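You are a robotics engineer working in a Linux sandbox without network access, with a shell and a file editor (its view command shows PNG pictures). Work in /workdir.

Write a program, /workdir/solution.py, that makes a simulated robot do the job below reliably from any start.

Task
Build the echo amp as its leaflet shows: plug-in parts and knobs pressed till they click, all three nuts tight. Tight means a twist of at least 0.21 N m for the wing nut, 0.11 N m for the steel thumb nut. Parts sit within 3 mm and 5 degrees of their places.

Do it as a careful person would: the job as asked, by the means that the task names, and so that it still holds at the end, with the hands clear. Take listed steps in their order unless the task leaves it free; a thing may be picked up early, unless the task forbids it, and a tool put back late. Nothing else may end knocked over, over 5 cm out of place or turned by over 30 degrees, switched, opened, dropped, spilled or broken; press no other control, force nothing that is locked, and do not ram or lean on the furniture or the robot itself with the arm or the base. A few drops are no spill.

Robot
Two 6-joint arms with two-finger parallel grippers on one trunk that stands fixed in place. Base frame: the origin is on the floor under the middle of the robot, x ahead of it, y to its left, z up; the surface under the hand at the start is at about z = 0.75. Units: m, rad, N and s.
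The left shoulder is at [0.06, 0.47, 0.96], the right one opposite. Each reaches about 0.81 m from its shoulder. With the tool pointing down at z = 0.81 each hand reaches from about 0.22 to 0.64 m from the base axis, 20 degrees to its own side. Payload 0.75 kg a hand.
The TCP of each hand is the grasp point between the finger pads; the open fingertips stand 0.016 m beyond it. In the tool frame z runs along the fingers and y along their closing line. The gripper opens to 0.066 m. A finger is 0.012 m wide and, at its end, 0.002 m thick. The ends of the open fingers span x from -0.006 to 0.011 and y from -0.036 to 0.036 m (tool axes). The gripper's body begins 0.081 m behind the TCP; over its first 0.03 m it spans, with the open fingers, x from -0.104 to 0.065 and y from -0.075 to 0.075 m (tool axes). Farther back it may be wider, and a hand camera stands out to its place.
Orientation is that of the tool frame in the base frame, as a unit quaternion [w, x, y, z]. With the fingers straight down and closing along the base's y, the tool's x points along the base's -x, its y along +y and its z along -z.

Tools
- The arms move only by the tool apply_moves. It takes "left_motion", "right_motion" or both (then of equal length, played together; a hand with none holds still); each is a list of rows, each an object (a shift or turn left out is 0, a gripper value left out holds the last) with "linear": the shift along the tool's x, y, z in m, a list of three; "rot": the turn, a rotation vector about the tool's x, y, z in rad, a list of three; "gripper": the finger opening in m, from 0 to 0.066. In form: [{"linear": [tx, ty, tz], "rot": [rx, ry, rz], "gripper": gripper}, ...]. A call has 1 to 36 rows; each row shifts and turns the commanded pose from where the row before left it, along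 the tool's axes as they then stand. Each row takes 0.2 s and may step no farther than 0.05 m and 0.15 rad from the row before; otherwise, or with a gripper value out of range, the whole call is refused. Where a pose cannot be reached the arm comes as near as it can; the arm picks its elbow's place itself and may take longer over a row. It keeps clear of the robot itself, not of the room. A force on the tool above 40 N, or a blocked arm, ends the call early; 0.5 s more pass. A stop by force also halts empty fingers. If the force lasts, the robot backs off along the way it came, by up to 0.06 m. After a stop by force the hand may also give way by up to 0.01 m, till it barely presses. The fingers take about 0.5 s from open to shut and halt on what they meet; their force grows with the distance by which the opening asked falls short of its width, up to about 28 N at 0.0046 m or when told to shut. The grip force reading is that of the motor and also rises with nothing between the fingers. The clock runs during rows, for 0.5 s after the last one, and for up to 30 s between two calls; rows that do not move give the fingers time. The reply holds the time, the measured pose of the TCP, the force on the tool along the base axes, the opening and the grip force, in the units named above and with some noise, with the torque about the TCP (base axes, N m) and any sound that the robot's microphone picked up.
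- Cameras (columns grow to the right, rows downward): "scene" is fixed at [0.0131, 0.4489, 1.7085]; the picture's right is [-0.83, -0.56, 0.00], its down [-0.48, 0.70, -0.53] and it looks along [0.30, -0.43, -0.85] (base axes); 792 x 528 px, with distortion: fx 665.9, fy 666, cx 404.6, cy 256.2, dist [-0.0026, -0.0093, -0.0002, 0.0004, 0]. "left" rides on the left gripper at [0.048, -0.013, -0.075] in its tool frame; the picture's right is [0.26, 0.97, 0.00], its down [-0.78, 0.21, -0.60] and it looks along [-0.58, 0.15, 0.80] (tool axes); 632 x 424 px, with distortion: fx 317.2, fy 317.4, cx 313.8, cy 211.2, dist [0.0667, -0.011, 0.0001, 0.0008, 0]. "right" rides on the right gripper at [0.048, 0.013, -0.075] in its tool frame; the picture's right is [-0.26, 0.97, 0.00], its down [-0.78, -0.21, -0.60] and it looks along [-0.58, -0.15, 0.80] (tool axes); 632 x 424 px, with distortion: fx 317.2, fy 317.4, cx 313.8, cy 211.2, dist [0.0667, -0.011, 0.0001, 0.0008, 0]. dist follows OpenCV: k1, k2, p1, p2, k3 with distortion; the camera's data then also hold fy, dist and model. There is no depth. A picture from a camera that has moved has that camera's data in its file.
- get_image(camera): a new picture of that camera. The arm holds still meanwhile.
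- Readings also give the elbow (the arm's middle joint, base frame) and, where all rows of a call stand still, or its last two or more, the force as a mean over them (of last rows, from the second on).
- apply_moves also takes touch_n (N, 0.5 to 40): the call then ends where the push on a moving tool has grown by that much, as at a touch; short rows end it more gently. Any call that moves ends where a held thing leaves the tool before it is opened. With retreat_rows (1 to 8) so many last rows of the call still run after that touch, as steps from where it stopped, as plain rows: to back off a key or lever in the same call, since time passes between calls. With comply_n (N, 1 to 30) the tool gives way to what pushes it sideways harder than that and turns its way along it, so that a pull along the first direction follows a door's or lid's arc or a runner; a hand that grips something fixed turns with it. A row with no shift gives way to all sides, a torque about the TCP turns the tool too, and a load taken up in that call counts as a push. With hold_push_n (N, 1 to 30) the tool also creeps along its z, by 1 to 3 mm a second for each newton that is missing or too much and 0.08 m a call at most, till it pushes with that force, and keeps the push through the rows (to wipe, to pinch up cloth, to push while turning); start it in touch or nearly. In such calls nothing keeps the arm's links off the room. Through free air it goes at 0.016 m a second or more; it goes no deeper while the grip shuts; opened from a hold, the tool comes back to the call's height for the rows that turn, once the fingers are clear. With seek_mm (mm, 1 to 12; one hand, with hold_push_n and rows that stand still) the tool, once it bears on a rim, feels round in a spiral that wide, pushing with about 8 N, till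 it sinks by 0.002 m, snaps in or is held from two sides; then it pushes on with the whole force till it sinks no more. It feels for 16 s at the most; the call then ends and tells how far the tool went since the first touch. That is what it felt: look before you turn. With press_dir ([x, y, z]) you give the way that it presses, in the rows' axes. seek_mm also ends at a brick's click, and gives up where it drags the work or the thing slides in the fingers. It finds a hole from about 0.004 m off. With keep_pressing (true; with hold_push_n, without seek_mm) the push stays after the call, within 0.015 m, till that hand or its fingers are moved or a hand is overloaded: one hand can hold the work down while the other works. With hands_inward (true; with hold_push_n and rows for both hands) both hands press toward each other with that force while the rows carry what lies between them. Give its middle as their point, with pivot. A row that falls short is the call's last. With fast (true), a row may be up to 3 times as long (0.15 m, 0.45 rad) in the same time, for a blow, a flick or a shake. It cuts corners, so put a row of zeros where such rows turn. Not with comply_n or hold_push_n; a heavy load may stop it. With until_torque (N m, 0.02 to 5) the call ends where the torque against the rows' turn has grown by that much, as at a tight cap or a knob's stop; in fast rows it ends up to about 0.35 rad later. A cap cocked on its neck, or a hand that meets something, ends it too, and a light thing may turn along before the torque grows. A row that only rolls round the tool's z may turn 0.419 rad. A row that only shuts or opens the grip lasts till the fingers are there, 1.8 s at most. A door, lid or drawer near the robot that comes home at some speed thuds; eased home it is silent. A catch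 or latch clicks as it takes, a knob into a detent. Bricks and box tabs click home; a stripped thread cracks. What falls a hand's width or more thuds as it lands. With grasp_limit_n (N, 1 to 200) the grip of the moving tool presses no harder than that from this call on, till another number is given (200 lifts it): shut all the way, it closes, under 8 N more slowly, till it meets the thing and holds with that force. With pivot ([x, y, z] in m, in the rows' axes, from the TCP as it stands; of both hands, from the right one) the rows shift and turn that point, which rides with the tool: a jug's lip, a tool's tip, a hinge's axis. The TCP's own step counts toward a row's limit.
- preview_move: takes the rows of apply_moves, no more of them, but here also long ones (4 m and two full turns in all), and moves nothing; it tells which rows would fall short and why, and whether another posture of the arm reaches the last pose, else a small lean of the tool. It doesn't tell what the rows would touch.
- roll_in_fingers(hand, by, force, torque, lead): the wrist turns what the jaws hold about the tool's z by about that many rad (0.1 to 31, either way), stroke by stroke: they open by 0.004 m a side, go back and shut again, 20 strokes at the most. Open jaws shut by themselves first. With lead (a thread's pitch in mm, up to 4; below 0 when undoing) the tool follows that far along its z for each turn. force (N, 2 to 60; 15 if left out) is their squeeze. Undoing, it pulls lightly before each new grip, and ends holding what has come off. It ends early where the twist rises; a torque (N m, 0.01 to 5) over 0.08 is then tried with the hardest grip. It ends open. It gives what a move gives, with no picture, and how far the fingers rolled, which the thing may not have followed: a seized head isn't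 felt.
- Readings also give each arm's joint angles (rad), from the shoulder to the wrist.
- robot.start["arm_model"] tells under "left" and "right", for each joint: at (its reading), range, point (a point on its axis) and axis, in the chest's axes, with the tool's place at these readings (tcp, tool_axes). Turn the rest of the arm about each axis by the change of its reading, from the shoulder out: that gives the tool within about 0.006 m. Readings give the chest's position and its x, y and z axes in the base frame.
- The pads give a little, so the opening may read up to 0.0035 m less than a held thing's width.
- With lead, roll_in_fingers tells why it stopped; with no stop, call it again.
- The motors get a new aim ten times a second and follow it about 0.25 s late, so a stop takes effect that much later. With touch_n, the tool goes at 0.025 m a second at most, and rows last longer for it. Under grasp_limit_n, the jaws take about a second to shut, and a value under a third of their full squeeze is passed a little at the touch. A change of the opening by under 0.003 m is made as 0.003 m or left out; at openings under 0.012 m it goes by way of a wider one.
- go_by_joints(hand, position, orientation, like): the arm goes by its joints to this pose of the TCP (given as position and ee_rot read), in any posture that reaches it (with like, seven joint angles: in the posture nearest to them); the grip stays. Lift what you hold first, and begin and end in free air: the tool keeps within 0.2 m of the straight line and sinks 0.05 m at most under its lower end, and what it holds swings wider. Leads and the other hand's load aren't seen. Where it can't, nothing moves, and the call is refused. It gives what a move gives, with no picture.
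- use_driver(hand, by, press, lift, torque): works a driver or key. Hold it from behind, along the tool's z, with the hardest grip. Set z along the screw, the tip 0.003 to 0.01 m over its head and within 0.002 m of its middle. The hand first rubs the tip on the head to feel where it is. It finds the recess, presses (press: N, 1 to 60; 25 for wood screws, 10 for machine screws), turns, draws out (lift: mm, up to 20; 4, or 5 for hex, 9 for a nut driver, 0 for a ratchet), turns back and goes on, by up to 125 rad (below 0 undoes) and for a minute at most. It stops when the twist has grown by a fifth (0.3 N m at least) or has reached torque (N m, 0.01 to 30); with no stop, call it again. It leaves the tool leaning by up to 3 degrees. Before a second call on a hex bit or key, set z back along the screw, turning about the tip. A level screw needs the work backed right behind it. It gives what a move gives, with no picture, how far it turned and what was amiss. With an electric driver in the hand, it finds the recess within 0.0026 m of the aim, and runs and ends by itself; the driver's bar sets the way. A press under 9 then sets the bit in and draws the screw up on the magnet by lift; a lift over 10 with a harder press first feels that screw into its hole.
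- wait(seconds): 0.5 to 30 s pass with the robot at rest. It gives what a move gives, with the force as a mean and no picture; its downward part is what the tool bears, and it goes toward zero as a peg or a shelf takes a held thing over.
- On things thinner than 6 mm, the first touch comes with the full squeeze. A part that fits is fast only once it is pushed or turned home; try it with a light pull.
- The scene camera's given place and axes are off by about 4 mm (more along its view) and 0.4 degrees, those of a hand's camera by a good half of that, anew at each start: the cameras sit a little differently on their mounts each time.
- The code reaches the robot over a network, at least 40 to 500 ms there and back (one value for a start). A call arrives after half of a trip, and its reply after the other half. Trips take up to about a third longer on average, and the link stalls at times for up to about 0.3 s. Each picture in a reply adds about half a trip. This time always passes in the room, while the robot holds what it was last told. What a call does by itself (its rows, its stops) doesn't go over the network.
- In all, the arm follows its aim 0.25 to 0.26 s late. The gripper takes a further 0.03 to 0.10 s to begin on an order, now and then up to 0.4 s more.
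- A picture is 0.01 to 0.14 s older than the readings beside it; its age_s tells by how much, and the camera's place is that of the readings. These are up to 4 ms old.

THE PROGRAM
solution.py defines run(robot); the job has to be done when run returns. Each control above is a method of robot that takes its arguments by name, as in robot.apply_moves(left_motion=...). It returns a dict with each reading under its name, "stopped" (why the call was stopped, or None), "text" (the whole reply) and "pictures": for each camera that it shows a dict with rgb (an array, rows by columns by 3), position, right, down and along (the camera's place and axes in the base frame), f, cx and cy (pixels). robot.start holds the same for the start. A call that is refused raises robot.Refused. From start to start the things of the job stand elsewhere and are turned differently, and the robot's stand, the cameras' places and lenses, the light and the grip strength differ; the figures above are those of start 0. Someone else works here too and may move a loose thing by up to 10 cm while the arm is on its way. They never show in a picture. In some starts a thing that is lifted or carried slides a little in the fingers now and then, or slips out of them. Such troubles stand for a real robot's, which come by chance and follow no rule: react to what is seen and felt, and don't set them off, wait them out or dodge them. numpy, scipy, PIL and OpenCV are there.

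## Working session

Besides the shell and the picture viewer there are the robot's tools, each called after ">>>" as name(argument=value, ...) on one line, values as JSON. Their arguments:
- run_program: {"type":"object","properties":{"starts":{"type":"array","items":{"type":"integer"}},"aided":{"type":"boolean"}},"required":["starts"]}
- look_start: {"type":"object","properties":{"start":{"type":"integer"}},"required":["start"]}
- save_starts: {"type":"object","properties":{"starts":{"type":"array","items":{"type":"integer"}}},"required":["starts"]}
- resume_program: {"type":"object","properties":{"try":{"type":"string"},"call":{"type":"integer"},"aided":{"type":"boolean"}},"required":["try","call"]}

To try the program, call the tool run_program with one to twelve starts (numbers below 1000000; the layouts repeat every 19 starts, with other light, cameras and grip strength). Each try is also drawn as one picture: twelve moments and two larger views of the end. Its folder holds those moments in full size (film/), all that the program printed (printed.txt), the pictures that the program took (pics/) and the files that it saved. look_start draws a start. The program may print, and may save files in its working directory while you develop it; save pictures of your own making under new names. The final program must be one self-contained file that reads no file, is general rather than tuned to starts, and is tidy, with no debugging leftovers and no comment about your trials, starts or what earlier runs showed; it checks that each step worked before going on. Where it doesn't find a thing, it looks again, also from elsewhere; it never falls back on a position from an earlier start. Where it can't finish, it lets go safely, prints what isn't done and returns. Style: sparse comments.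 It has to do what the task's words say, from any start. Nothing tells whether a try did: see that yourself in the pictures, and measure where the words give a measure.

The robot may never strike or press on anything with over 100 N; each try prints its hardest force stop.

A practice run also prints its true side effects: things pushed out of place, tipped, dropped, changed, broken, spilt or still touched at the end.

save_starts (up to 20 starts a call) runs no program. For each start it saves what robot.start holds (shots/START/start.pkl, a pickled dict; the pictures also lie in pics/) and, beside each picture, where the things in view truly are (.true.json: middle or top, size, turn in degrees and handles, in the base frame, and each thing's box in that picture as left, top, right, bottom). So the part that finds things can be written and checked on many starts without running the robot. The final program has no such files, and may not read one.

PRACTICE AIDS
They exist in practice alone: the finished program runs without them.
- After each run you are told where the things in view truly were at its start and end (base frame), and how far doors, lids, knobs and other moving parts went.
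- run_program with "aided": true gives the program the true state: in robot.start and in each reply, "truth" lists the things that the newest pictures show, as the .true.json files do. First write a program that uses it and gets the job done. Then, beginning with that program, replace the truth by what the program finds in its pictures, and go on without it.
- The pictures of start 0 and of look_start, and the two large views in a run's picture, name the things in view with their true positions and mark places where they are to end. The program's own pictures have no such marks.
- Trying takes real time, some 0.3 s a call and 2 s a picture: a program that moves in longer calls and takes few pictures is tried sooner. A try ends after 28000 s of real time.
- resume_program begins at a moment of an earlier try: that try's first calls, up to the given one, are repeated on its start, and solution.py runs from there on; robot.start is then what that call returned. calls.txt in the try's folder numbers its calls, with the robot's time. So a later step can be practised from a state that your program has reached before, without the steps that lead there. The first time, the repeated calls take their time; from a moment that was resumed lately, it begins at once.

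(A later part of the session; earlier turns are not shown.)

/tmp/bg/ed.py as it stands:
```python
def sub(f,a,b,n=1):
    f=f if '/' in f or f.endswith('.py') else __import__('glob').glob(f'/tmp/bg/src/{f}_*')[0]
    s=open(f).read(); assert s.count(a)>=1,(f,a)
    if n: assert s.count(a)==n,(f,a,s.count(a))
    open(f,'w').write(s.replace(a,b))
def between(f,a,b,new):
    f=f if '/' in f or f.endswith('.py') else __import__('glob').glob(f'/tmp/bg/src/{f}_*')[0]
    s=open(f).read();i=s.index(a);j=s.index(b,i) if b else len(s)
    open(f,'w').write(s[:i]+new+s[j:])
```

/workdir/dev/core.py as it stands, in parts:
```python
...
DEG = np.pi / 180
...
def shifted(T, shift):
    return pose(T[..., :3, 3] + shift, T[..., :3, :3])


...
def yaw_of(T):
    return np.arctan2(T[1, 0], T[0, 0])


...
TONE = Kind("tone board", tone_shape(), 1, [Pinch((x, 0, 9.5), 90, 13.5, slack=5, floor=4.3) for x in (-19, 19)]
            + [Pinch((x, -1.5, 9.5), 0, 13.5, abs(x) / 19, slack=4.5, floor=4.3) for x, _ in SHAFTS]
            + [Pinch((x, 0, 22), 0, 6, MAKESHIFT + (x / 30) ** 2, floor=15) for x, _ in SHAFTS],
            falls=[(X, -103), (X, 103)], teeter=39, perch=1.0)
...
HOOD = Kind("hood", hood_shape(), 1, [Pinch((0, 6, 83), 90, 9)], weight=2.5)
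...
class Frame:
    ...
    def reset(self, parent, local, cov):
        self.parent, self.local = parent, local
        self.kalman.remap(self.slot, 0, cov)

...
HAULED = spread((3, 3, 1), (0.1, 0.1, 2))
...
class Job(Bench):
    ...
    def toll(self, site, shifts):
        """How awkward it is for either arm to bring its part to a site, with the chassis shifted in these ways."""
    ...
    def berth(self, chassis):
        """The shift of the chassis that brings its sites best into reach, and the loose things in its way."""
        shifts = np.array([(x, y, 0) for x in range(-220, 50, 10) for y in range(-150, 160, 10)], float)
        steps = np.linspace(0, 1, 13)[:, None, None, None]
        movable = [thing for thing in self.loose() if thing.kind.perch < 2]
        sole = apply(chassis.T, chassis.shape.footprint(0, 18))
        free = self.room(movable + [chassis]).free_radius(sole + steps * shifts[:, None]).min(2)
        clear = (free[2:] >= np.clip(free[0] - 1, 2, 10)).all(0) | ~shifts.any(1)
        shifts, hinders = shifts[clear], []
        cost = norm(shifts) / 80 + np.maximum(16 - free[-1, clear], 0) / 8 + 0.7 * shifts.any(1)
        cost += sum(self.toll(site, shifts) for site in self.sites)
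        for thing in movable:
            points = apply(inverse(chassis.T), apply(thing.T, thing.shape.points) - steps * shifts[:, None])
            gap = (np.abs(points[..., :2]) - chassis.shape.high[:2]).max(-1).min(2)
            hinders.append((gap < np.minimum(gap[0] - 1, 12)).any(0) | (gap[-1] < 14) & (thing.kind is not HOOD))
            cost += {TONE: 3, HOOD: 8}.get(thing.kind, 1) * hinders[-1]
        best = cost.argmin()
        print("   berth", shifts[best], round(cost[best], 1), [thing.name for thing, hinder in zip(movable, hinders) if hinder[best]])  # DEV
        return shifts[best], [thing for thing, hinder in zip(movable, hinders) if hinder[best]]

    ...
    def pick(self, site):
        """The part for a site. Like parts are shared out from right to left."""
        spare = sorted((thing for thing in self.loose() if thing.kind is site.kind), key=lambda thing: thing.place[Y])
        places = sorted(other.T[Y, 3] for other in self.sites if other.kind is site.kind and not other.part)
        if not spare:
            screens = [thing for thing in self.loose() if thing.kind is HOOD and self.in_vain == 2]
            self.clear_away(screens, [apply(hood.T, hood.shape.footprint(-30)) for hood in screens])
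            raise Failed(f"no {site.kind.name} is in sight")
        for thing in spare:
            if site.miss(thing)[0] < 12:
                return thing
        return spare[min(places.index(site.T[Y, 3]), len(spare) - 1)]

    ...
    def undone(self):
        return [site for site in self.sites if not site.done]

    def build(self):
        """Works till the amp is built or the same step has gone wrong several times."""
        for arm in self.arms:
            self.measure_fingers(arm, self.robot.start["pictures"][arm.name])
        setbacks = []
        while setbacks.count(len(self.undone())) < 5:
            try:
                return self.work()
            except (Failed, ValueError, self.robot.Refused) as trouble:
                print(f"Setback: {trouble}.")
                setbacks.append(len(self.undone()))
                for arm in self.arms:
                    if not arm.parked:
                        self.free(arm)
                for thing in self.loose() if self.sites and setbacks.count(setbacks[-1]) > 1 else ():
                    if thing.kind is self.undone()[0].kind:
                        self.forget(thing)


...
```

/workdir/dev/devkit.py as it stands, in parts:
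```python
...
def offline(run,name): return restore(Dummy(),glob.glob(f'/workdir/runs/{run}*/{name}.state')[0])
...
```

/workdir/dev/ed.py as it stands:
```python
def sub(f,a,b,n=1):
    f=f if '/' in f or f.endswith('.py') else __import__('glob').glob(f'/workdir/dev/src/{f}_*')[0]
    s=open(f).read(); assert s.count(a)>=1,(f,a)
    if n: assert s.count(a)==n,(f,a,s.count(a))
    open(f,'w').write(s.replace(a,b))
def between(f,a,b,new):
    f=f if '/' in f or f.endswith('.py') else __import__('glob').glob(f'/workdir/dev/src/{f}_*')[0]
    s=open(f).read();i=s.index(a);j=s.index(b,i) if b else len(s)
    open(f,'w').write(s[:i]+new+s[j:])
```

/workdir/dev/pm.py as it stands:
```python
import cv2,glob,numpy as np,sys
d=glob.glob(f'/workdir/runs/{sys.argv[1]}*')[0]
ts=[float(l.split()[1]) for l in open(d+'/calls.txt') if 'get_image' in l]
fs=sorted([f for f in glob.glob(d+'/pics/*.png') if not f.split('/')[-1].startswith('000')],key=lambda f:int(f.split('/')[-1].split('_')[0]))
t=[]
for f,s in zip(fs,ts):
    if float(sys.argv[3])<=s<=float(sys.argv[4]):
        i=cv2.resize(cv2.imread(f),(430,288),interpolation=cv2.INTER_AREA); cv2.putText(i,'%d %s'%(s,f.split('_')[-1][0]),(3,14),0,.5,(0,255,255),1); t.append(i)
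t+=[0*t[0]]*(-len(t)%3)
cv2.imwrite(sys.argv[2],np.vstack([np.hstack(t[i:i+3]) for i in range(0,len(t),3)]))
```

```bash
cd /workdir/dev; grep -v "# DEV$" src/p2_parts.py | sed -n '/^def disc_shape/,/^def tone_shape/p;/^def nut_shape/,/^def knob_shape/p;/^def knob_shape/,/^$/p;/^Pinch/,/^CHASSIS = /p;/^RED_MODULE/,$p'
```

```text
def disc_shape():
    s = Shape(1.5)
    s.drum(0, 0, 23, 0, 2, STEEL, rims=(1,), sides=False)
    s.drum(0, 0, 8, 2, 8.7, STEEL)
    s.spot(0, 0, 3.45, 8.7, BORE)
    return s.done()


def wing_shape():
    s = Shape(1.2)
    s.drum(0, 0, 6.5, 0, 9, STEEL)
    s.spot(0, 0, 3.2, 9, BORE)
    for i in (-1, 1):
        s.box(11 * i, 0, 10, 2.4, 3, 13, STEEL)
    return s.done()


def nut_shape():
def nut_shape():
    s = Shape(1.2)
    s = Shape(1.2)
    s.drum(0, 0, 6.95, 2, 10, STEEL)
    s.drum(0, 0, 6.95, 2, 10, STEEL)
    s.drum(0, 0, 5.3, 0, 2, STEEL, rims=(0,))
    s.drum(0, 0, 5.3, 0, 2, STEEL, rims=(0,))
    s.spot(0, 0, 2.8, 10, BORE)
    s.spot(0, 0, 2.8, 10, BORE)
    return s.done()
    return s.done()




def knob_shape():
def knob_shape():
def knob_shape():
    s = Shape(1.2)
    s = Shape(1.2)
    s.drum(0, 0, 9.5, 0, 14.8, BLACK)
    s.drum(0, 0, 9.5, 0, 14.8, BLACK)
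    s.drum(0, 0, 8.6, 14.8, 16, BLACK, rims=(), sides=False)
    s.drum(0, 0, 8.6, 14.8, 16, BLACK, rims=(), sides=False)
    s.spot(0, 0, 7.55, 16, SILVER)
    s.spot(0, 0, 7.55, 16, SILVER)
    return s.done()
    return s.done()



def cap_shape():
    s = Shape(1.2)
    s.drum(0, 0, 7.9, 0.4, 25.3, NAVY)
    s.drum(0, 0, 6.9, 0, 25.95, NAVY, rims=(), sides=False)
    s.spot(0, 0, 6.0, 26, SILVER)
    return s.done()


def relay_shape():
    s = Shape(1.2)
    s.box(0, 0, 15, 18.8, 0, 16.8, ORANGE)
    return s.done()


def fuse_shape():
    s = Shape(1.2)
    s.box(0, 0, 18.8, 4.8, 0, 17, YELLOW)
    for i in (-1, 1):
        s.box(5 * i, 0, 3.2, 1.7, 17, 17.05, SILVER)
    return s.done()


def sink_shape():
    s = Shape(2.0)
    s.box(0, 0, 40, 2.9, 0, 32, STEEL)
    for x in np.linspace(-19.4, 19.4, 9):
        s.box(x, 0, 1.26, 14, 0, 32, STEEL)
    return s.done()


def module_shape(colour, chip):
    s = Shape(1.2)
    s.box(0, 0, 7.2, 25.4, 0, 7.7, BLACK)
    s.box(0, 0, 1.6, 26, 7.7, 30.5, colour)
    s.box(0, 0, 5.4, 12, 15, 26, chip)
    return s.done()


def rack_shape():
    s = Shape(2.0)
    s.box(0, 0, 46, 46, -4, 0, SLATE)
    s.frame(0, 0, 15, 34, 3, 0, 4, SLATE)
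    return s.done()


# A finger's cross sections from its tip back: z, x from and to, and its inner and outer face.
FINGER = [(16, -1.3, 7.5, 0, 2), (-15, -12.5, 15, 3, 15.1), (-45, -26, 29, 3, 27), (-78, -26, 29, 0, 30)]


def finger_shape(side, margin):
    s = Shape(1.5)
    rings = [[(x, side * u, z + margin) for x in (x0 - margin, min(x1, 19) + margin) for u in (inner, outer + margin)]
             for z, x0, x1, inner, outer in FINGER]
    for near, far in zip(rings, rings[1:]):
        s.wedge(near + far, BLACK)
    for k in (0, 3):
        s.line(rings[0][k], rings[1][k])
    s.line(rings[0][0], rings[0][2])
    return s.done()


TIP = 16.0
PINCH = np.array([3.0, 0.0, 11.0])
DOWN = np.diag([-1.0, 1.0, -1.0])
YAWS = spin(np.arange(24) * np.pi / 12)
MAKESHIFT = 5.0
LEANS = (0, 8, -8, 16, -16, 24, -24, 32, -32, 40, -40, 48, -48)


Pinch = namedtuple("Pinch", "point heading width fine cant slack floor gentle", defaults=(0, 0, 9, None, False))
Pinch = namedtuple("Pinch", "point heading width fine cant slack floor gentle", defaults=(0, 0, 9, None, False))
Grip = namedtuple("Grip", "T width fine slack gentle")
Grip = namedtuple("Grip", "T width fine slack gentle")




def skewed(point, width, length):
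def skewed(point, width, length):
    """Pinches at a slant to a block's faces, which turn it square, and across its corners. In between it would jump out."""
    """Pinches at a slant to a block's faces, which turn it square, and across its corners. In between it would jump out."""
    corner = np.arctan2(length, width) / DEG
    corner = np.arctan2(length, width) / DEG
    return [Pinch(point, side * heading, about(Z, heading * DEG)[:2, X] @ (width, length), MAKESHIFT + across, gentle=across)
    return [Pinch(point, side * heading, about(Z, heading * DEG)[:2, X] @ (width, length), MAKESHIFT + across, gentle=across)
            for heading, across in ((0.4 * corner, False), (corner, True), (54 + 0.4 * corner, False)) for side in (-1, 1)]
            for heading, across in ((0.4 * corner, False), (corner, True), (54 + 0.4 * corner, False)) for side in (-1, 1)]




class Kind:
class Kind:
    """A sort of part.
    """A sort of part.


    It stands on a perch or, if it lies, may lie on its side; falls are the axes and angles by which it can end up tipped.
    It stands on a perch or, if it lies, may lie on its side; falls are the axes and angles by which it can end up tipped.
    Let go at the teeter angle, it rights itself. The badge holds silver points of its top, and plain points;
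    Let go at the teeter angle, it rights itself. The badge holds silver points of its top, and plain points;
    an empty one means that only the outline tells the top.
    an empty one means that only the outline tells the top.
    """
    """


    def __init__(self, name, shape, turns, pinches, lies=False, falls=(), teeter=0, weight=0, ahead=3, perch=0, badge=None):
    def __init__(self, name, shape, turns, pinches, lies=False, falls=(), teeter=0, weight=0, ahead=3, perch=0, badge=None):
        self.name, self.shape, self.lies, self.weight = name, shape, lies, weight
        self.name, self.shape, self.lies, self.weight = name, shape, lies, weight
        self.ahead, self.perch, self.badge = ahead, perch, badge
        self.ahead, self.perch, self.badge = ahead, perch, badge
        self.turns, self.flip = spin(np.arange(turns) * 2 * np.pi / turns), self.tipped(X, 180)
        self.turns, self.flip = spin(np.arange(turns) * 2 * np.pi / turns), self.tipped(X, 180)
        self.rests = [np.eye(4)] + [self.tipped(*fall) for fall in [(X, 90)] * lies + list(falls)]
        self.rests = [np.eye(4)] + [self.tipped(*fall) for fall in [(X, 90)] * lies + list(falls)]
        self.teeters = [self.tipped(X, angle) for angle in (-teeter, teeter) if teeter]
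        self.teeters = [self.tipped(X, angle) for angle in (-teeter, teeter) if teeter]
        self.usual = raised(self.poses(self.rests[:1 + lies]), perch)
        self.usual = raised(self.poses(self.rests[:1 + lies]), perch)
        self.grips = []
        self.grips = []
        for pinch in pinches:
        for pinch in pinches:
            self.add(self.rests[0], pinch, (0, 180)[:1 + turns % 2], LEANS[:9 if lies else None])
            self.add(self.rests[0], pinch, (0, 180)[:1 + turns % 2], LEANS[:9 if lies else None])
            if len(self.rests) > 1 and turns > 1 and pinch.fine < MAKESHIFT:
            if len(self.rests) > 1 and turns > 1 and pinch.fine < MAKESHIFT:
                self.add(self.flip, pinch, (0,), LEANS[:5])
                self.add(self.flip, pinch, (0,), LEANS[:5])
            for rest in self.rests[1:]:
            for rest in self.rests[1:]:
                if tilt_of(rest) < 2.5 and abs((rest @ spin(pinch.heading * DEG))[Z, X]) < 0.1:
                if tilt_of(rest) < 2.5 and abs((rest @ spin(pinch.heading * DEG))[Z, X]) < 0.1:
                    self.add(rest, pinch)
                    self.add(rest, pinch)
        if lies:
        if lies:
            width, _, length = shape.high - shape.low
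            width, _, length = shape.high - shape.low
            self.add(self.rests[1], Pinch(shape.middle, 90, length, 1), leans=LEANS[:1 if turns > 2 else None])
            self.add(self.rests[1], Pinch(shape.middle, 90, length, 1), leans=LEANS[:1 if turns > 2 else None])
            for pinch in skewed(shape.middle, width, length):
            for pinch in skewed(shape.middle, width, length):
                self.add(self.rests[1], pinch)
                self.add(self.rests[1], pinch)
        self.tools, self.widths, self.fines, *_ = (np.array(column) for column in zip(*self.grips))
        self.tools, self.widths, self.fines, *_ = (np.array(column) for column in zip(*self.grips))


    def tipped(self, axis, angle):
    def tipped(self, axis, angle):
        R = about(axis, angle * DEG)
        R = about(axis, angle * DEG)
        return pose(-(np.vstack(self.shape.hulls) @ R[Z]).min() * UP, R)
        return pose(-(np.vstack(self.shape.hulls) @ R[Z]).min() * UP, R)


    def add(self, rest, pinch, flips=(0, 180), leans=LEANS):
    def add(self, rest, pinch, flips=(0, 180), leans=LEANS):
        """Adds grips whose fingertips stay above the part's floor and the table."""
        """Adds grips whose fingertips stay above the part's floor and the table."""
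        outline = [(-2, 0, TIP), (8, 0, TIP), (-7, 0, 1), (11, 0, 1)]
        outline = [(-2, 0, TIP), (8, 0, TIP), (-7, 0, 1), (11, 0, 1)]
        for flip, lean in itertools.product(flips, leans):
        for flip, lean in itertools.product(flips, leans):
            R = about(Z, (pinch.heading + flip - 90) * DEG) @ DOWN @ about(X, pinch.cant * DEG) @ about(Y, lean * DEG)
            R = about(Z, (pinch.heading + flip - 90) * DEG) @ DOWN @ about(X, pinch.cant * DEG) @ about(Y, lean * DEG)
            from_below = R[:, Z] @ rest[:3, Z] > 0.1
            from_below = R[:, Z] @ rest[:3, Z] > 0.1
            point = apply(self.flip, pinch.point) if from_below else pinch.point
            point = apply(self.flip, pinch.point) if from_below else pinch.point
            T = pose(apply(rest, point) - R @ (self.ahead, 0, PINCH[Z]), R)
            T = pose(apply(rest, point) - R @ (self.ahead, 0, PINCH[Z]), R)
            if pinch.floor and from_below:
            if pinch.floor and from_below:
                continue
                continue
            if pinch.floor:
            if pinch.floor:
                T = shifted(T, max(pinch.floor - apply(inverse(rest) @ T, outline)[:, Z].min(), 0) * rest[:3, Z])
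                T = shifted(T, max(pinch.floor - apply(inverse(rest) @ T, outline)[:, Z].min(), 0) * rest[:3, Z])
            T = raised(T, max(0.8 - self.perch * (rest is self.rests[0]) - apply(T, outline)[:, Z].min(), 0))
            T = raised(T, max(0.8 - self.perch * (rest is self.rests[0]) - apply(T, outline)[:, Z].min(), 0))
            self.grips.append(Grip(inverse(rest) @ T, pinch.width, pinch.fine, pinch.slack, pinch.gentle))
            self.grips.append(Grip(inverse(rest) @ T, pinch.width, pinch.fine, pinch.slack, pinch.gentle))


    def poses(self, rests):
    def poses(self, rests):
        """The distinct ways to turn the part in these rests, with its middle over the origin."""
        """The distinct ways to turn the part in these rests, with its middle over the origin."""
        poses = np.concatenate([YAWS[:24 // len(self.turns) if abs(rest[Z, Z]) > 0.9 else 24] @ rest for rest in rests])
        poses = np.concatenate([YAWS[:24 // len(self.turns) if abs(rest[Z, Z]) > 0.9 else 24] @ rest for rest in rests])
        return shifted(poses, poses[:, :3, :3] @ self.shape.middle * (-1, -1, 0))
        return shifted(poses, poses[:, :3, :3] @ self.shape.middle * (-1, -1, 0))


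    def resting(self, T):
    def resting(self, T):
        """The nearest pose in which the part rests."""
        """The nearest pose in which the part rests."""
        rest = max(self.rests, key=lambda rest: rest[Z, :3] @ T[Z, :3])
        rest = max(self.rests, key=lambda rest: rest[Z, :3] @ T[Z, :3])
        level = TABLE_Z + self.perch * (rest is self.rests[0] and T[Z, 3] > TABLE_Z + self.perch / 2 - 1)
        level = TABLE_Z + self.perch * (rest is self.rests[0] and T[Z, 3] > TABLE_Z + self.perch / 2 - 1)
        rest = spin(yaw_of(T @ inverse(rest))) @ rest
        rest = spin(yaw_of(T @ inverse(rest))) @ rest
        return shifted(rest, (*(apply(T, self.shape.middle) - apply(rest, self.shape.middle))[:2], level))
        return shifted(rest, (*(apply(T, self.shape.middle) - apply(rest, self.shape.middle))[:2], level))




CHASSIS = Kind("chassis", chassis_shape(), 1, [Pinch((0, -46, 22), 0, 8), Pinch((0, -46, 22), 90, 24, 1.5)])
CHASSIS = Kind("chassis", chassis_shape(), 1, [Pinch((0, -46, 22), 0, 8), Pinch((0, -46, 22), 90, 24, 1.5)])
RING = Kind("ring transformer", ring_shape(), 24, [Pinch((0, 0, 13), 0, 56)], falls=[(X, 90)], teeter=34, weight=2.0)
DISC = Kind("clamp disc", disc_shape(), 24, [Pinch((0, 0, 7.8), 0, 16)])
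WING = Kind("wing nut", wing_shape(), 2, [Pinch((0, 0, 8), 90, 13), Pinch((0, 0, 9), 0, 32, 2)]
            + [Pinch((0, 0, 8), 90 + off, 13.5, MAKESHIFT + (off / 30) ** 2) for off in (-55, -42, -25, 25, 42, 55)]
            + [Pinch((0, 0, 9), off, 31.5, MAKESHIFT + 1) for off in (-10, 10)],
            falls=[(X, 90)], ahead=1.0)
TONE = Kind("tone board", tone_shape(), 1, [Pinch((x, 0, 9.5), 90, 13.5, slack=5, floor=4.3) for x in (-19, 19)]
            + [Pinch((x, -1.5, 9.5), 0, 13.5, abs(x) / 19, slack=4.5, floor=4.3) for x, _ in SHAFTS]
            + [Pinch((x, 0, 22), 0, 6, MAKESHIFT + (x / 30) ** 2, floor=15) for x, _ in SHAFTS],
            falls=[(X, -103), (X, 103)], teeter=39, perch=1.0)
MAIN = Kind("main board", main_shape(), 1, [Pinch((14, 0, 2.5), 90, 56), Pinch((14, 0.5, 6), 90, 54, 1.5, floor=1.4),
                                            Pinch((-12, -0.5, 7.6), 0, 11.5, 3, slack=5, floor=2.3)]
            + [Pinch((14, 0, -0.4), 90, 56, 0.5, cant) for cant in (-8, 8)], perch=11.0)
CAP = Kind("capacitor", cap_shape(), 24, [Pinch((0, 0, 17), 0, 16)], lies=True,
           badge=([(x, y, 26) for x in (-2, 2) for y in (-2, 2)], [(x, 7, z) for x in (-3, 3) for z in (6, 20)]))
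RELAY = Kind("relay", relay_shape(), 2, [Pinch((0, 0, 12), 0, 15), Pinch((0, 0, 12), 90, 19)]
             + skewed((0, 0, 10), 15, 19), falls=[(X, 90), (Y, 90)])
FUSE = Kind("fuse", fuse_shape(), 2, [Pinch((0, 0, 12), 0, 19), Pinch((0, 0, 12), 90, 5)], lies=True,
            badge=([(x, 0, 17) for x in (-5.6, -4.4, 4.4, 5.6)], [(x, 0, 17) for x in (-1.5, -0.5, 0.5, 1.5)]))
SINK = Kind("heat sink", sink_shape(), 2, [Pinch((0, 0, 21), 0, 40), Pinch((0, 0, 24), 90, 14)], lies=True)
MODULE_PINCHES = [Pinch((0, 0, 22), 0, 5), Pinch((0, 0, 24), 90, 24)]
BLUE_MODULE = Kind("blue module", module_shape(BLUE, BLACK), 2, MODULE_PINCHES, falls=[(Y, 92)], perch=4.0)
RED_MODULE = Kind("red module", module_shape(RED, SILVER), 2, MODULE_PINCHES, falls=[(Y, 92)], perch=4.0)
RED_MODULE = Kind("red module", module_shape(RED, SILVER), 2, MODULE_PINCHES, falls=[(Y, 92)], perch=4.0)
RACK = rack_shape()
RACK = rack_shape()
HOOD = Kind("hood", hood_shape(), 1, [Pinch((0, 6, 83), 90, 9)], weight=2.5)
HOOD = Kind("hood", hood_shape(), 1, [Pinch((0, 6, 83), 90, 9)], weight=2.5)
NUT = Kind("thumb nut", nut_shape(), 24, [Pinch((0, 0, 6.5), 0, 14)], falls=[(X, 90)], ahead=1.0, badge=())
NUT = Kind("thumb nut", nut_shape(), 24, [Pinch((0, 0, 6.5), 0, 14)], falls=[(X, 90)], ahead=1.0, badge=())
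KNOB = Kind("knob", knob_shape(), 24, [Pinch((0, 0, 9), 0, 19)], falls=[(X, 90), (X, 180)],
KNOB = Kind("knob", knob_shape(), 24, [Pinch((0, 0, 9), 0, 19)], falls=[(X, 90), (X, 180)],
            badge=([(x, y, 16) for x in (-3, 3) for y in (-3, 3)], [(x, 8.5, z) for x in (-4, 4) for z in (4, 11)]))
            badge=([(x, y, 16) for x in (-3, 3) for y in (-3, 3)], [(x, 8.5, z) for x in (-4, 4) for z in (4, 11)]))
# In the order in which they are looked for.
# In the order in which they are looked for.
KIT = {HOOD: 1, MAIN: 1, TONE: 1, RING: 1, SINK: 1, DISC: 1, BLUE_MODULE: 1, RED_MODULE: 1, RELAY: 1, CAP: 2, FUSE: 1,
KIT = {HOOD: 1, MAIN: 1, TONE: 1, RING: 1, SINK: 1, DISC: 1, BLUE_MODULE: 1, RED_MODULE: 1, RELAY: 1, CAP: 2, FUSE: 1,
       KNOB: 4, WING: 1, NUT: 2}
       KNOB: 4, WING: 1, NUT: 2}
```

```bash
cd /workdir/dev; cat devkit.py; grep -v "# DEV$" src/p9_bench.py | sed -n '440,$p'
```

```text
import pickle,os,json,time,glob,io
import core
from core import *
np.set_printoptions(legacy="1.25",precision=2,suppress=True,linewidth=170)
KINDS={k.name:k for k in vars(core).values() if isinstance(k,Kind)}
ALIAS={'amplifier chassis':'chassis','amplifier hood':'hood','steel thumb nut':'thumb nut','flat fuse':'fuse','blue player module':'blue module','red radio module':'red module'}
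def kind_of(n):
    n=ALIAS.get(n,n)
    return KINDS.get(n) or (KNOB if 'knob' in n else None)
def truth_pose(t):
    k=kind_of(t['name']);R=about(Z,t['yaw']*DEG)
    if t['tilt']>45: R=R@about(X,np.pi/2)
    return pose(np.array(t['centre'])*1000-R@k.shape.middle,R)
def from_truth(b,truth):
    for t in truth:
        k=kind_of(t['name'])
        if k is None: print('unknown',t['name']);continue
        T=truth_pose(t)
        if abs(T[2,3]-750)<2.5 and t['tilt']<45 or k is CHASSIS: T[2,3]=750
        b.add(k,T,np.diag(np.r_[1,1,2 if k is CHASSIS else .3,.3*DEG,.3*DEG,1*DEG]**2))
NV=[0]
def snap(b,view,arm,tag=''):
    os.makedirs('views',exist_ok=True)
    pickle.dump(dict(tag=tag,hand=arm.name,pic={k:v for k,v in view.picture.items() if k!="slopes"},camera=view.camera,tool=arm.T,gap=arm.gap,time=arm.reply['time'],
        things=[(t.name,t.T,getattr(t.parent,'name',None)) for t in b.things],truth=b.robot.truth),open(f'views/{NV[0]:03d}.pkl','wb'));NV[0]+=1
_vi=View.__init__
def vi(self,picture,*a,**k): _vi(self,picture,*a,**k);self.picture=picture
View.__init__=vi
_measure=World.measure;TXT=[]
def measure(self,view,arm,t,*a,**k):
    before=inverse(arm.camera.T)@t.T;t.fit=None
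    ok=_measure(self,view,arm,t,*a,**k)
    d=twist_between(arm.camera.T@before,t.T)
    if t.fit and t.fit.count: TXT.append(f"|{t.name[:5]}{'' if ok else ' NO'} {t.fit.share:.2f}/{t.fit.count} {norm(d[:3]):.1f} {norm(d[3:])/DEG:.1f}")
    return ok
World.measure=measure
_view=World.view
def view(self,*a,**k): World.last=v=_view(self,*a,**k);return v
World.view=view
_look=World.look
def look(self,arm,*a,**k):
    TXT.clear();ok=_look(self,arm,*a,**k)
    print(f'  v{NV[0]} {arm.name[0]}'+''.join(TXT));snap(self,World.last,arm)
    return ok
World.look=look
_bear=World.bearings
def bearings(self,view,arm,*a):
    import sys
    if sys._getframe(1).f_code.co_name!='lift': return _bear(self,view,arm,*a)
    TXT.clear();ok=_bear(self,view,arm);print(f'  v{NV[0]} {arm.name[0]}'+''.join(TXT));snap(self,view,arm);return ok
World.bearings=bearings
def note(self,view,arm,txt): print(f'  v{NV[0]} {arm.name[0]}',txt);snap(self,view,arm)
World.note=note
class P(pickle.Pickler):
    def persistent_id(s,o):
        if o is s.robot: return 'robot'
        if isinstance(o,Kind): return 'K'+o.name
        if isinstance(o,Shape):
            for k in KINDS.values():
                if k.shape is o: return 'S'+k.name
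class U(pickle.Unpickler):
    def persistent_load(s,p): return s.robot if p=='robot' else KINDS[p[1:]] if p[0]=='K' else KINDS[p[1:]].shape
def save(b,name):
    for t in b.things: t.fit=None
    with open(name+'.state','wb') as f: p=P(f);p.robot=b.robot;p.dump(b)
    print('SAVED',name,'call',b.robot.calls,'t',max(a.reply['time'] for a in b.arms))
def restore(robot,path):
    with open(path,'rb') as f: u=U(f);u.robot=robot;return u.load()
class Counting:
    def __init__(s,robot,calls=0): s._r=robot;s.calls=calls;s.start=robot.start;s.Refused=robot.Refused;s.verbose=False;s.truth=None
    def __getattr__(s,n):
        f=getattr(s._r,n)
        def g(**k):
            s.calls+=1
            try: r=f(**k)
            except s.Refused as e: print('    REFUSED',s.calls,n,e,np.round(k.get('like',0),2));raise
            if r.get('truth'): s.truth=r['truth']
            extra=[l for l in r['text'].split('\n') if l and not l.startswith(('time','left_','right_','chest','truth','stops so far','stopped in','left joints allow','right joints allow'))] if n!='get_image' else []
            if r.get('stopped') or extra: print(f'    #{s.calls} {n[:2]} t={r.get("time")}',(r.get("stopped") or '')[:90],[l[:150] for l in extra if not l.startswith('stopped (')])
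            return r
        return g
def st(arm,goal=None,tag=''):
    s=f'  {tag} t={arm.reply["time"]} p={arm.place.round(1)} gap={arm.gap:.1f} gf={arm.reply[arm.name+"_gripper_force"]} F={arm.force} tq={arm.reply[arm.name+"_torque"]} lag={((arm.aim-arm.exact_joints())*1e3).round(0)}'
    if goal is not None: e=twist_between(goal,arm.T);s+=f' err={e[:3].round(1)} {(e[3:]/DEG).round(1)}'
    print(s)
_call=Arm.call
def call(self,control,**k):
    try: _call(self,control,**k)
    finally:
        r=self.reply
        with open('joints.log','ab') as f: pickle.dump(dict(hand=self.name,control=control,aim=self.aim.copy(),q=self.exact_joints(),F=self.force,tq=np.array(r[self.name+'_torque']),stop=r['stopped'],t=r['time'],T=self.T,held=getattr(self.held,'name',None),gap=self.gap),f)
Arm.call=call
def resume(robot,run,name,calls):
    robot=Counting(robot,calls);b=restore(robot,glob.glob(f'/workdir/runs/{run}*/{name}.state')[0]);return robot,b
def one(b,k,i=0): return b.all_of(k)[i]
def rel(thing,site,tag=''):
    L=inverse(site)@thing.T;print(f'  {tag} rel {L[:3,3].round(2)} rot {(turn_vector(L[:3,:3])/DEG).round(1)}')
World.counts=0
class Dummy:
    calls=0;Refused=Exception
def offline(run,name): return restore(Dummy(),glob.glob(f'/workdir/runs/{run}*/{name}.state')[0])
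def why(b,thing,T,arms=None,top=4):
    k=thing.kind;room=b.room([thing]);rows=[]
    for arm in arms or b.arms:
        for g,(G,w) in enumerate(zip(k.tools,k.widths)):
            P=T@k.turns@G;c=grasp_costs(room,arm,P,w,1.);sp=np.minimum(arm.spare_reach(P),arm.spare_reach(raised(P,40))+2);o=opening_for(w,3)
            for i in range(len(P)):
                p=P[i:i+1]
                if sp[i]>-10 and tilt_of(p[0])>124*DEG and abs(p[0,2,1])<.15:
                    cl=[room.above(p,BODY_POINTS,7)[0]-7]+[room.above(p,np.r_[x+(0,o/2,0),(x+(0,o/2,0))*(1,-1,1)],m)[0] for x,m in((TIP_POINTS,1),(SHANK_POINTS,3))]
                    rows.append((min(min(cl),sp[i]-14),f'     {arm.name[0]} g{g} w{w} lean {180-tilt_of(p[0])/DEG:.0f} cost {c[i]:.1f} spare {sp[i]:.0f} body/tip/shank {np.round(cl)}'))
    for _,r in sorted(rows,reverse=True)[:top]: print(r)
def wall(b,x): Room.stamp(b.ground,np.array([(xx,y,1500) for xx in (x,950) for y in (-900,800)]))

_plan=Bench.plan
def keep(self,shots):
    pack=lambda p: dict(p,rgb=cv2.imencode('.png',p['rgb'])[1])
    start=dict(self.robot.start);start['pictures']={k:pack(p) for k,p in start['pictures'].items()}
    log=[dict(hand=a.name,reply={k:v for k,v in r.items() if k not in('pictures','text')},pic=pack(p),truth=[]) for a,r,p in shots]
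    pickle.dump((start,log),open(f'tour{self.tours}.pkl','wb'))
Job.keep=keep

import sys,traceback,builtins
OUT=sys.stdout;SUM=[];NS=[0]
def where(e): return ' < '.join(f'{f.name}:{f.lineno}' for f in traceback.extract_tb(e.__traceback__)[::-1] if f.filename.endswith('core.py'))
_fill=Job.fill
def fill(self,site):
    i=self.sites.index(site)+2;save(self,f's{i}_{NS[0]}');print('=====',i,site.kind.name);self.step=i;_fill(self,site)
Job.fill=fill
_work=Job.work
def work(self):
    try:
        if getattr(self,'skip',False):
            self.skip=False
            for site in self.undone(): self.fill(site)
        else: _work(self)
    except Exception as e:
        NS[0]+=1;print('\nFAIL',repr(e),where(e));SUM.append(f'#{self.robot.calls} v{NV[0]} s{getattr(self,"step",0)} {str(e)[:55]} [{where(e)[:40]}]');save(self,f'f{NS[0]}')
        if NS[0]>=Job.most: raise KeyError('enough')
        raise
Job.work=work;Job.most=7
_mr=Job.make_room
def make_room(self): print();save(self,f's1_{NS[0]}');_mr(self)
Job.make_room=make_room
def drive(robot,state=None,skip=True):
    t=time.time();sys.stdout=open('log.txt','w',buffering=1)
    try:
        if state: robot,b=resume(robot,*state);b.skip=skip;b.measure_fingers=lambda *a:None
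        else: b=Job(Counting(robot))
        if state:
            del b.measure_fingers;Job.measure_fingers=lambda *a:None;b.robot.start=dict(b.robot.start,pictures=dict(left=None,right=None));Job.keep=lambda *a:None
            if not skip:
                for arm in b.arms:
                    if not arm.parked: b.free(arm)
        b.build()
        for arm in b.arms: b.park(arm)
    except Exception as e: SUM.append('CRASH '+repr(e)[:80]+where(e)[:60])
    finally: sys.stdout=OUT
    print('\n'.join(SUM[-7:]));print('undone',len(b.undone()),'wall',round((time.time()-t)/60),'cpu',round(time.process_time()))
def TRUE(b,thing):
    c=[t for t in b.robot.truth or [] if kind_of(t['name']) is thing.kind]
    if not c: return ''
    t=min(c,key=lambda t:norm(np.array(t['centre'])*1000-thing.middle));return f"T z{t['centre'][2]*1000:.1f} y{t['yaw']:.0f}"
core.TRUE=TRUE
        arm.heard = ""
        arm.sink(4.5)
        self.press(arm, apply(thing.T, top), (10, 14, 18))
        arm.rise(30)
        site.done |= "snap" in arm.heard
        self.chassis.loosen(JOLTED)

    def tug(self, site):
        """Lifts a part a little in its socket. If the board comes along, the part has clicked unheard."""
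        thing, board = site.part, site.base
        costs = self.costs(self.room([thing]), thing.kind, thing.T, 2.0)[0]
        a, g, k = np.unravel_index(costs.argmin(), costs.shape)
        if costs.min() > MAKESHIFT:
            return
        arm, thing.local = self.arms[a], thing.local @ thing.kind.turns[k]
        self.take(arm, thing, thing.kind.grips[g])
        self.measure(self.view(arm), arm, board)
        low, start = arm.aim, arm.T
        for height in range(2, 12):
            if arm.place[Z] < start[Z, 3] + 2.5:
                arm.reach(raised(start, height))
        fit = self.fit(self.view(arm), board.against(arm.camera), board.shape, board.T, self.bodies([board]), SLIPPED)
        left, along = (norm(apply(fit.T - T, site.local[:3, 3])) for T in (board.T, arm.T @ inverse(start) @ board.T))
        site.done = fit.share > 0.55 and along < left - 1
        arm.go(low)
        self.press(arm, thing.place, (3,))
        arm.relax()
        self.let_go(arm, board)
        site.adopt(thing, 0, SEATED)
        site.done |= "snap" in arm.heard

    def nut_grip(self, site, ahead):
        """The tool's pose at the start of a stroke, with the nut so far ahead of the roll axis."""
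        nut, arm, winged = site.part, site.arm, site.kind is WING
        heading = joints_for(shifted(pose(nut.place, DOWN), -arm.shoulder))[0][5] + 1.45
        R = about(Z, heading + winged * wrap(yaw_of(nut.T) - heading, np.pi)) @ DOWN
        height = site.miss(nut)[1]
        return pose(nut.place + (TIP + (4.5 - height if winged else 3.8 - height / 2)) * UP - ahead * R[:, X], R)

    def screw(self, site):
        """Turns a nut home in strokes. A wing nut is tight at its torque, a round one once the fingers have slipped on it."""
        nut, arm, winged = site.part, site.arm, site.kind is WING
        opening, free, proof, rubs = 48 if winged else 34, [], 0.0, False
        if not arm.held:
            self.travel(arm, raised(self.nut_grip(site, 0), 25), opening)
            if not self.look(arm, nut, SLIPPED, True) and self.amp_seen:
                site.disown()
                self.lose(nut, "is not on its thread")
        for stroke in range(32):
            height = site.miss(nut)[1]
            near_seat = height < (2 if rubs else 1)
            if not arm.held:
                self.settle(arm, self.nut_grip(site, 2.5 if near_seat else 0.8), 1.0, 0.7)
                arm.grip(0)
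                if arm.gap < 9:
                    raise Failed(f"the grip missed the {nut.name}")
                arm.held = nut
            nut.attach(arm)
            start, roll, idle = arm.aim, arm.q[5], np.mean(free) if free else 0.1
            if winged:
                extra = arm.twist(np.pi, 0.45, idle + 1.45 * site.torque) - idle
                proof += 0.5 * (near_seat and extra[-1] >= 1.45 * site.torque)
            else:
                extra = (arm.twist(1.8, 0.3) if near_seat else arm.twist(np.pi, 0.45, idle + 1.1 * site.torque)) - idle
                proof += near_seat * max(extra.mean() - 0.02, 0) / (2.2 * site.torque)
            free += list(extra + idle) if stroke and height > 2 else []
            rubs, turned, arm.held = extra[-3:].mean() > 0.06, arm.q[5] - roll, None
            site.adopt(nut, max(height - turned / 7.3, 0), THREADED + winged * spread(0, (0, 0, 15)))
            self.chassis.loosen(4 * JOLTED)
            arm.grip(opening)
            if not stroke or height < 2:
                self.look(arm, nut, at_amp=True)
            arm.rise(8)
            arm.go(np.r_[arm.aim[:5], start[5]])
            if not self.look(arm, nut, at_amp=True) and not self.amp_seen:
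                raise Failed("the amp is not where it was")
            if proof >= 1:
                site.done = True
                return arm.rise(30)
        raise Failed(f"the {nut.name} does not tighten")
```

```bash
cd /workdir/dev; cat > t57.py <<'E'
from devkit import *
import sys
b=offline('078_start317','s2_0')
ch=b.chassis;T0=ch.T;print(T0[:3,3],yaw_of(T0)/DEG)
for d in [(0,0),(10,0),(20,0),(0,-10),(10,-10),(-10,0),(10,10)]:
    ch.reset(None,shifted(T0,(*d,0)),HAULED)
    s,h=b.berth(ch)
    z=np.zeros((1,3))
    print(d,s,[t.name for t in h],[(x.kind.name[:4],round(float(b.toll(x,z)[0]),1),round(float(b.toll(x,s[None])[0]),1)) for x in b.sites if b.toll(x,z)[0]>2])
E
time python3 t57.py 2>&1 | grep -v "  berth"; grep -h berth ../runs/0[5-7]*/log.txt | grep hood | head
```

```text
[366.92 -69.26 750.11] -176.10219848591444
(0, 0) [0. 0. 0.] [] [('ring', 3.2, 3.2), ('clam', 2.8, 2.8), ('hood', 9.1, 9.1), ('knob', 2.9, 2.9)]
(10, 0) [-10.   0.   0.] [] [('ring', 3.2, 3.2), ('clam', 2.8, 2.8), ('hood', 10.1, 9.1), ('thum', 51.3, 0.8), ('knob', 3.4, 2.9), ('knob', 2.1, 1.6)]
(20, 0) [-20.   0.   0.] [] [('ring', 3.2, 3.2), ('clam', 2.8, 2.8), ('hood', 11.2, 9.1), ('thum', 51.9, 0.8), ('knob', 3.9, 2.9), ('knob', 2.3, 1.6)]
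(0, -10) [ 0. 10.  0.] [] [('ring', 3.2, 3.2), ('clam', 2.8, 2.8), ('hood', 23.1, 9.1), ('knob', 2.5, 2.9), ('knob', 2.1, 1.6)]
(10, -10) [-10.  10.   0.] [] [('ring', 3.2, 3.2), ('clam', 2.8, 2.8), ('hood', 23.1, 9.1), ('knob', 2.9, 2.9), ('knob', 2.1, 1.6)]
(-10, 0) [ 0. 10.  0.] [] [('ring', 3.2, 3.2), ('clam', 2.8, 2.8), ('hood', 8.1, 6.6), ('knob', 2.6, 2.2)]
(10, 10) [-10. -10.   0.] [] [('ring', 3.2, 3.2), ('clam', 2.8, 2.8), ('hood', 8.4, 9.1), ('thum', 51.9, 0.8), ('knob', 3.5, 2.9)]
   berth [-10.  90.   0.] 21.7 ['hood']
   berth [-90.  70.   0.] 21.7 ['hood', 'ring transformer']
   berth [-10.  90.   0.] 21.8 ['hood']
   berth [-10.  90.   0.] 21.7 ['hood']
   berth [-10. 100.   0.] 22.6 ['hood']
   berth [-70.  60.   0.] 22.5 ['hood', 'ring transformer']
   berth [-70.  60.   0.] 22.5 ['hood', 'ring transformer']
   berth [-10.  90.   0.] 22.1 ['hood']
   berth [-10.  90.   0.] 22.9 ['hood']
   berth [-10.  90.   0.] 21.6 ['hood']
real	0m21.326s
user	0m22.786s
sys	0m1.042s
```

```bash
cd /workdir/runs; for d in 0[5-7]*; do s=${d##*start}; if [ $((s % 19)) = 13 ] && [ -f $d/log.txt ]; then echo "$d: $(grep berth $d/log.txt | tr -s ' ' | tr '\n' ';' | cut -c1-170) fails $(grep -c ^FAIL $d/log.txt) plans-before-disc $(awk '/^PLAN clamp/{exit} /^PLAN/{printf "%s,", $2}' $d/log.txt) $(tail -1 $d/printed.txt)"; fi; done; grep -l "berth.*hood" 0[5-7]*/log.txt | tr '\n' ' '
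```

```text
052_start13:  berth [-70. -40. 0.] 23.0 stay 149.1 ['tone board']; berth [-10. 10. 0.] 18.1 stay 18.4 []; berth [0. 0. 0.] 17.8 stay 17.8 []; berth [0. 0. 0.] 16.4 stay 16.4 []; fails 3 plans-before-disc tone,ring,ring,ring, undone 0 wall 37 cpu 152
057_start89:  berth [-70. -40. 0.] 23.0 ['tone board']; berth [ 0. 10. 0.] 18.6 []; berth [0. 0. 0.] 18.1 []; fails 1 plans-before-disc tone,ring,ring,hood, undone 0 wall 24 cpu 127
064_start203:  berth [-70. -40. 0.] 23.0 ['tone board']; berth [0. 0. 0.] 19.7 ['relay']; berth [0. 0. 0.] 18.8 []; fails 5 plans-before-disc tone,relay,ring,ring,hood, undone 0 wall 37 cpu 198
067_start241:  berth [-70. -40. 0.] 25.5 ['tone board']; berth [ 0. 10. 0.] 19.7 []; berth [ 0. 10. 0.] 18.6 []; fails 0 plans-before-disc tone,ring,ring, undone 0 wall 32 cpu 154
068_start260:  berth [-70. -40. 0.] 26.4 ['tone board', 'relay']; berth [ 0. 10. 0.] 19.3 []; berth [ 0. 10. 0.] 18.0 []; fails 5 plans-before-disc tone,relay,ring,ring, undone 0 wall 53 cpu 344
075_start298:  berth [-70. -40. 0.] 26.4 ['tone board', 'relay']; berth [0. 0. 0.] 22.1 []; fails 0 plans-before-disc tone,relay,ring,ring,knob,knob,hood, undone 0 wall 28 cpu 175
078_start317:  berth [-70. -40. 0.] 25.4 ['tone board']; berth [0. 0. 0.] 22.0 ['relay']; fails 1 plans-before-disc tone,relay,ring,ring,knob,wing,knob,wing,hood, undone 0 wall 25 cpu 239
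065_start225/log.txt 065_start226/log.txt 066_start225/log.txt 067_start244/log.txt 067_start245/log.txt 069_start264/log.txt 075_start282/log.txt 075_start301/log.txt 
```

```bash
cd /workdir/dev; cat > t58.py <<'E'
from devkit import *
import inspect,textwrap
src=textwrap.dedent(inspect.getsource(Job.berth))
for run,name in [('075_start282','s1_0'),('075_start301','s1_0'),('069_start264','s1_0'),('067_start245','s1_0'),('078_start317','s1_0'),('078_start317','s2_0'),('075_start298','s2_0')]:
    b=offline(run,name)
    for c in (8,14,30):
        ns=dict(vars(core));exec(src.replace('HOOD: 8','HOOD: %d'%c),ns);print(run,name,c,end='');ns['berth'](b,b.chassis)
E
time python3 t58.py 2>&1 | tail -30
```

```text
075_start282 s1_0 8   berth [-110.    0.    0.] 22.9 ['ring transformer', 'capacitor']
075_start282 s1_0 14   berth [-110.    0.    0.] 22.9 ['ring transformer', 'capacitor']
075_start282 s1_0 30   berth [-110.    0.    0.] 22.9 ['ring transformer', 'capacitor']
075_start301 s1_0 8   berth [-110.    0.    0.] 22.9 ['ring transformer', 'capacitor']
075_start301 s1_0 14   berth [-110.    0.    0.] 22.9 ['ring transformer', 'capacitor']
075_start301 s1_0 30   berth [-110.    0.    0.] 22.9 ['ring transformer', 'capacitor']
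069_start264 s1_0 8   berth [-70.  60.   0.] 22.5 ['hood', 'ring transformer']
069_start264 s1_0 14   berth [-70.  60.   0.] 28.5 ['hood', 'ring transformer']
069_start264 s1_0 30   berth [-70.  60.   0.] 44.5 ['hood', 'ring transformer']
067_start245 s1_0 8   berth [-70.  60.   0.] 22.5 ['hood', 'ring transformer']
067_start245 s1_0 14   berth [-70.  60.   0.] 28.5 ['hood', 'ring transformer']
067_start245 s1_0 30   berth [-70.  60.   0.] 44.5 ['hood', 'ring transformer']
078_start317 s1_0 8   berth [-70. -40.   0.] 25.4 ['tone board']
078_start317 s1_0 14   berth [-70. -40.   0.] 25.4 ['tone board']
078_start317 s1_0 30   berth [-70. -40.   0.] 25.4 ['tone board']
078_start317 s2_0 8   berth [0. 0. 0.] 21.0 []
078_start317 s2_0 14   berth [0. 0. 0.] 21.0 []
078_start317 s2_0 30   berth [0. 0. 0.] 21.0 []
075_start298 s2_0 8   berth [0. 0. 0.] 22.1 []
075_start298 s2_0 14   berth [0. 0. 0.] 22.1 []
075_start298 s2_0 30   berth [0. 0. 0.] 22.1 []
real	0m50.951s
user	0m55.714s
sys	0m2.100s
```

```bash
cd /workdir/dev; cat > _p.py <<'E'
from ed import *
sub('pA','{TONE: 3, HOOD: 8}','{TONE: 3, HOOD: 13}')
sub('pA','self.in_vain == 2]','self.in_vain % 3 == 2]')
sub('pA','len(self.undone())) < 5:','len(self.undone())) < 8:')
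E
python3 _p.py; sed -i 's/Job.most=7/Job.most=11/' devkit.py; python3 pm.py 077_start317 /tmp/b.png 950 1030; awk '$2>960 && $2<1030' ../runs/077_start317/calls.txt | awk '{printf "%s %s;", $2, substr($4,1,2)}'
```

```text
961.1 go;962.4 go;963.7 ap;964.9 go;965.2 ge;974.7 ap;982.8 ap;988.5 ap;988.9 ge;990.6 wa;991.7 go;992.9 go;1002.4 ap;1010.5 ap;1016.8 ap;1017.9 go;1019.1 go;1020.2 go;1021.5 ap;1022.8 go;1023.1 ge;1024.8 wa;1026.0 ap;1027.3 go;1028.4 go;
```

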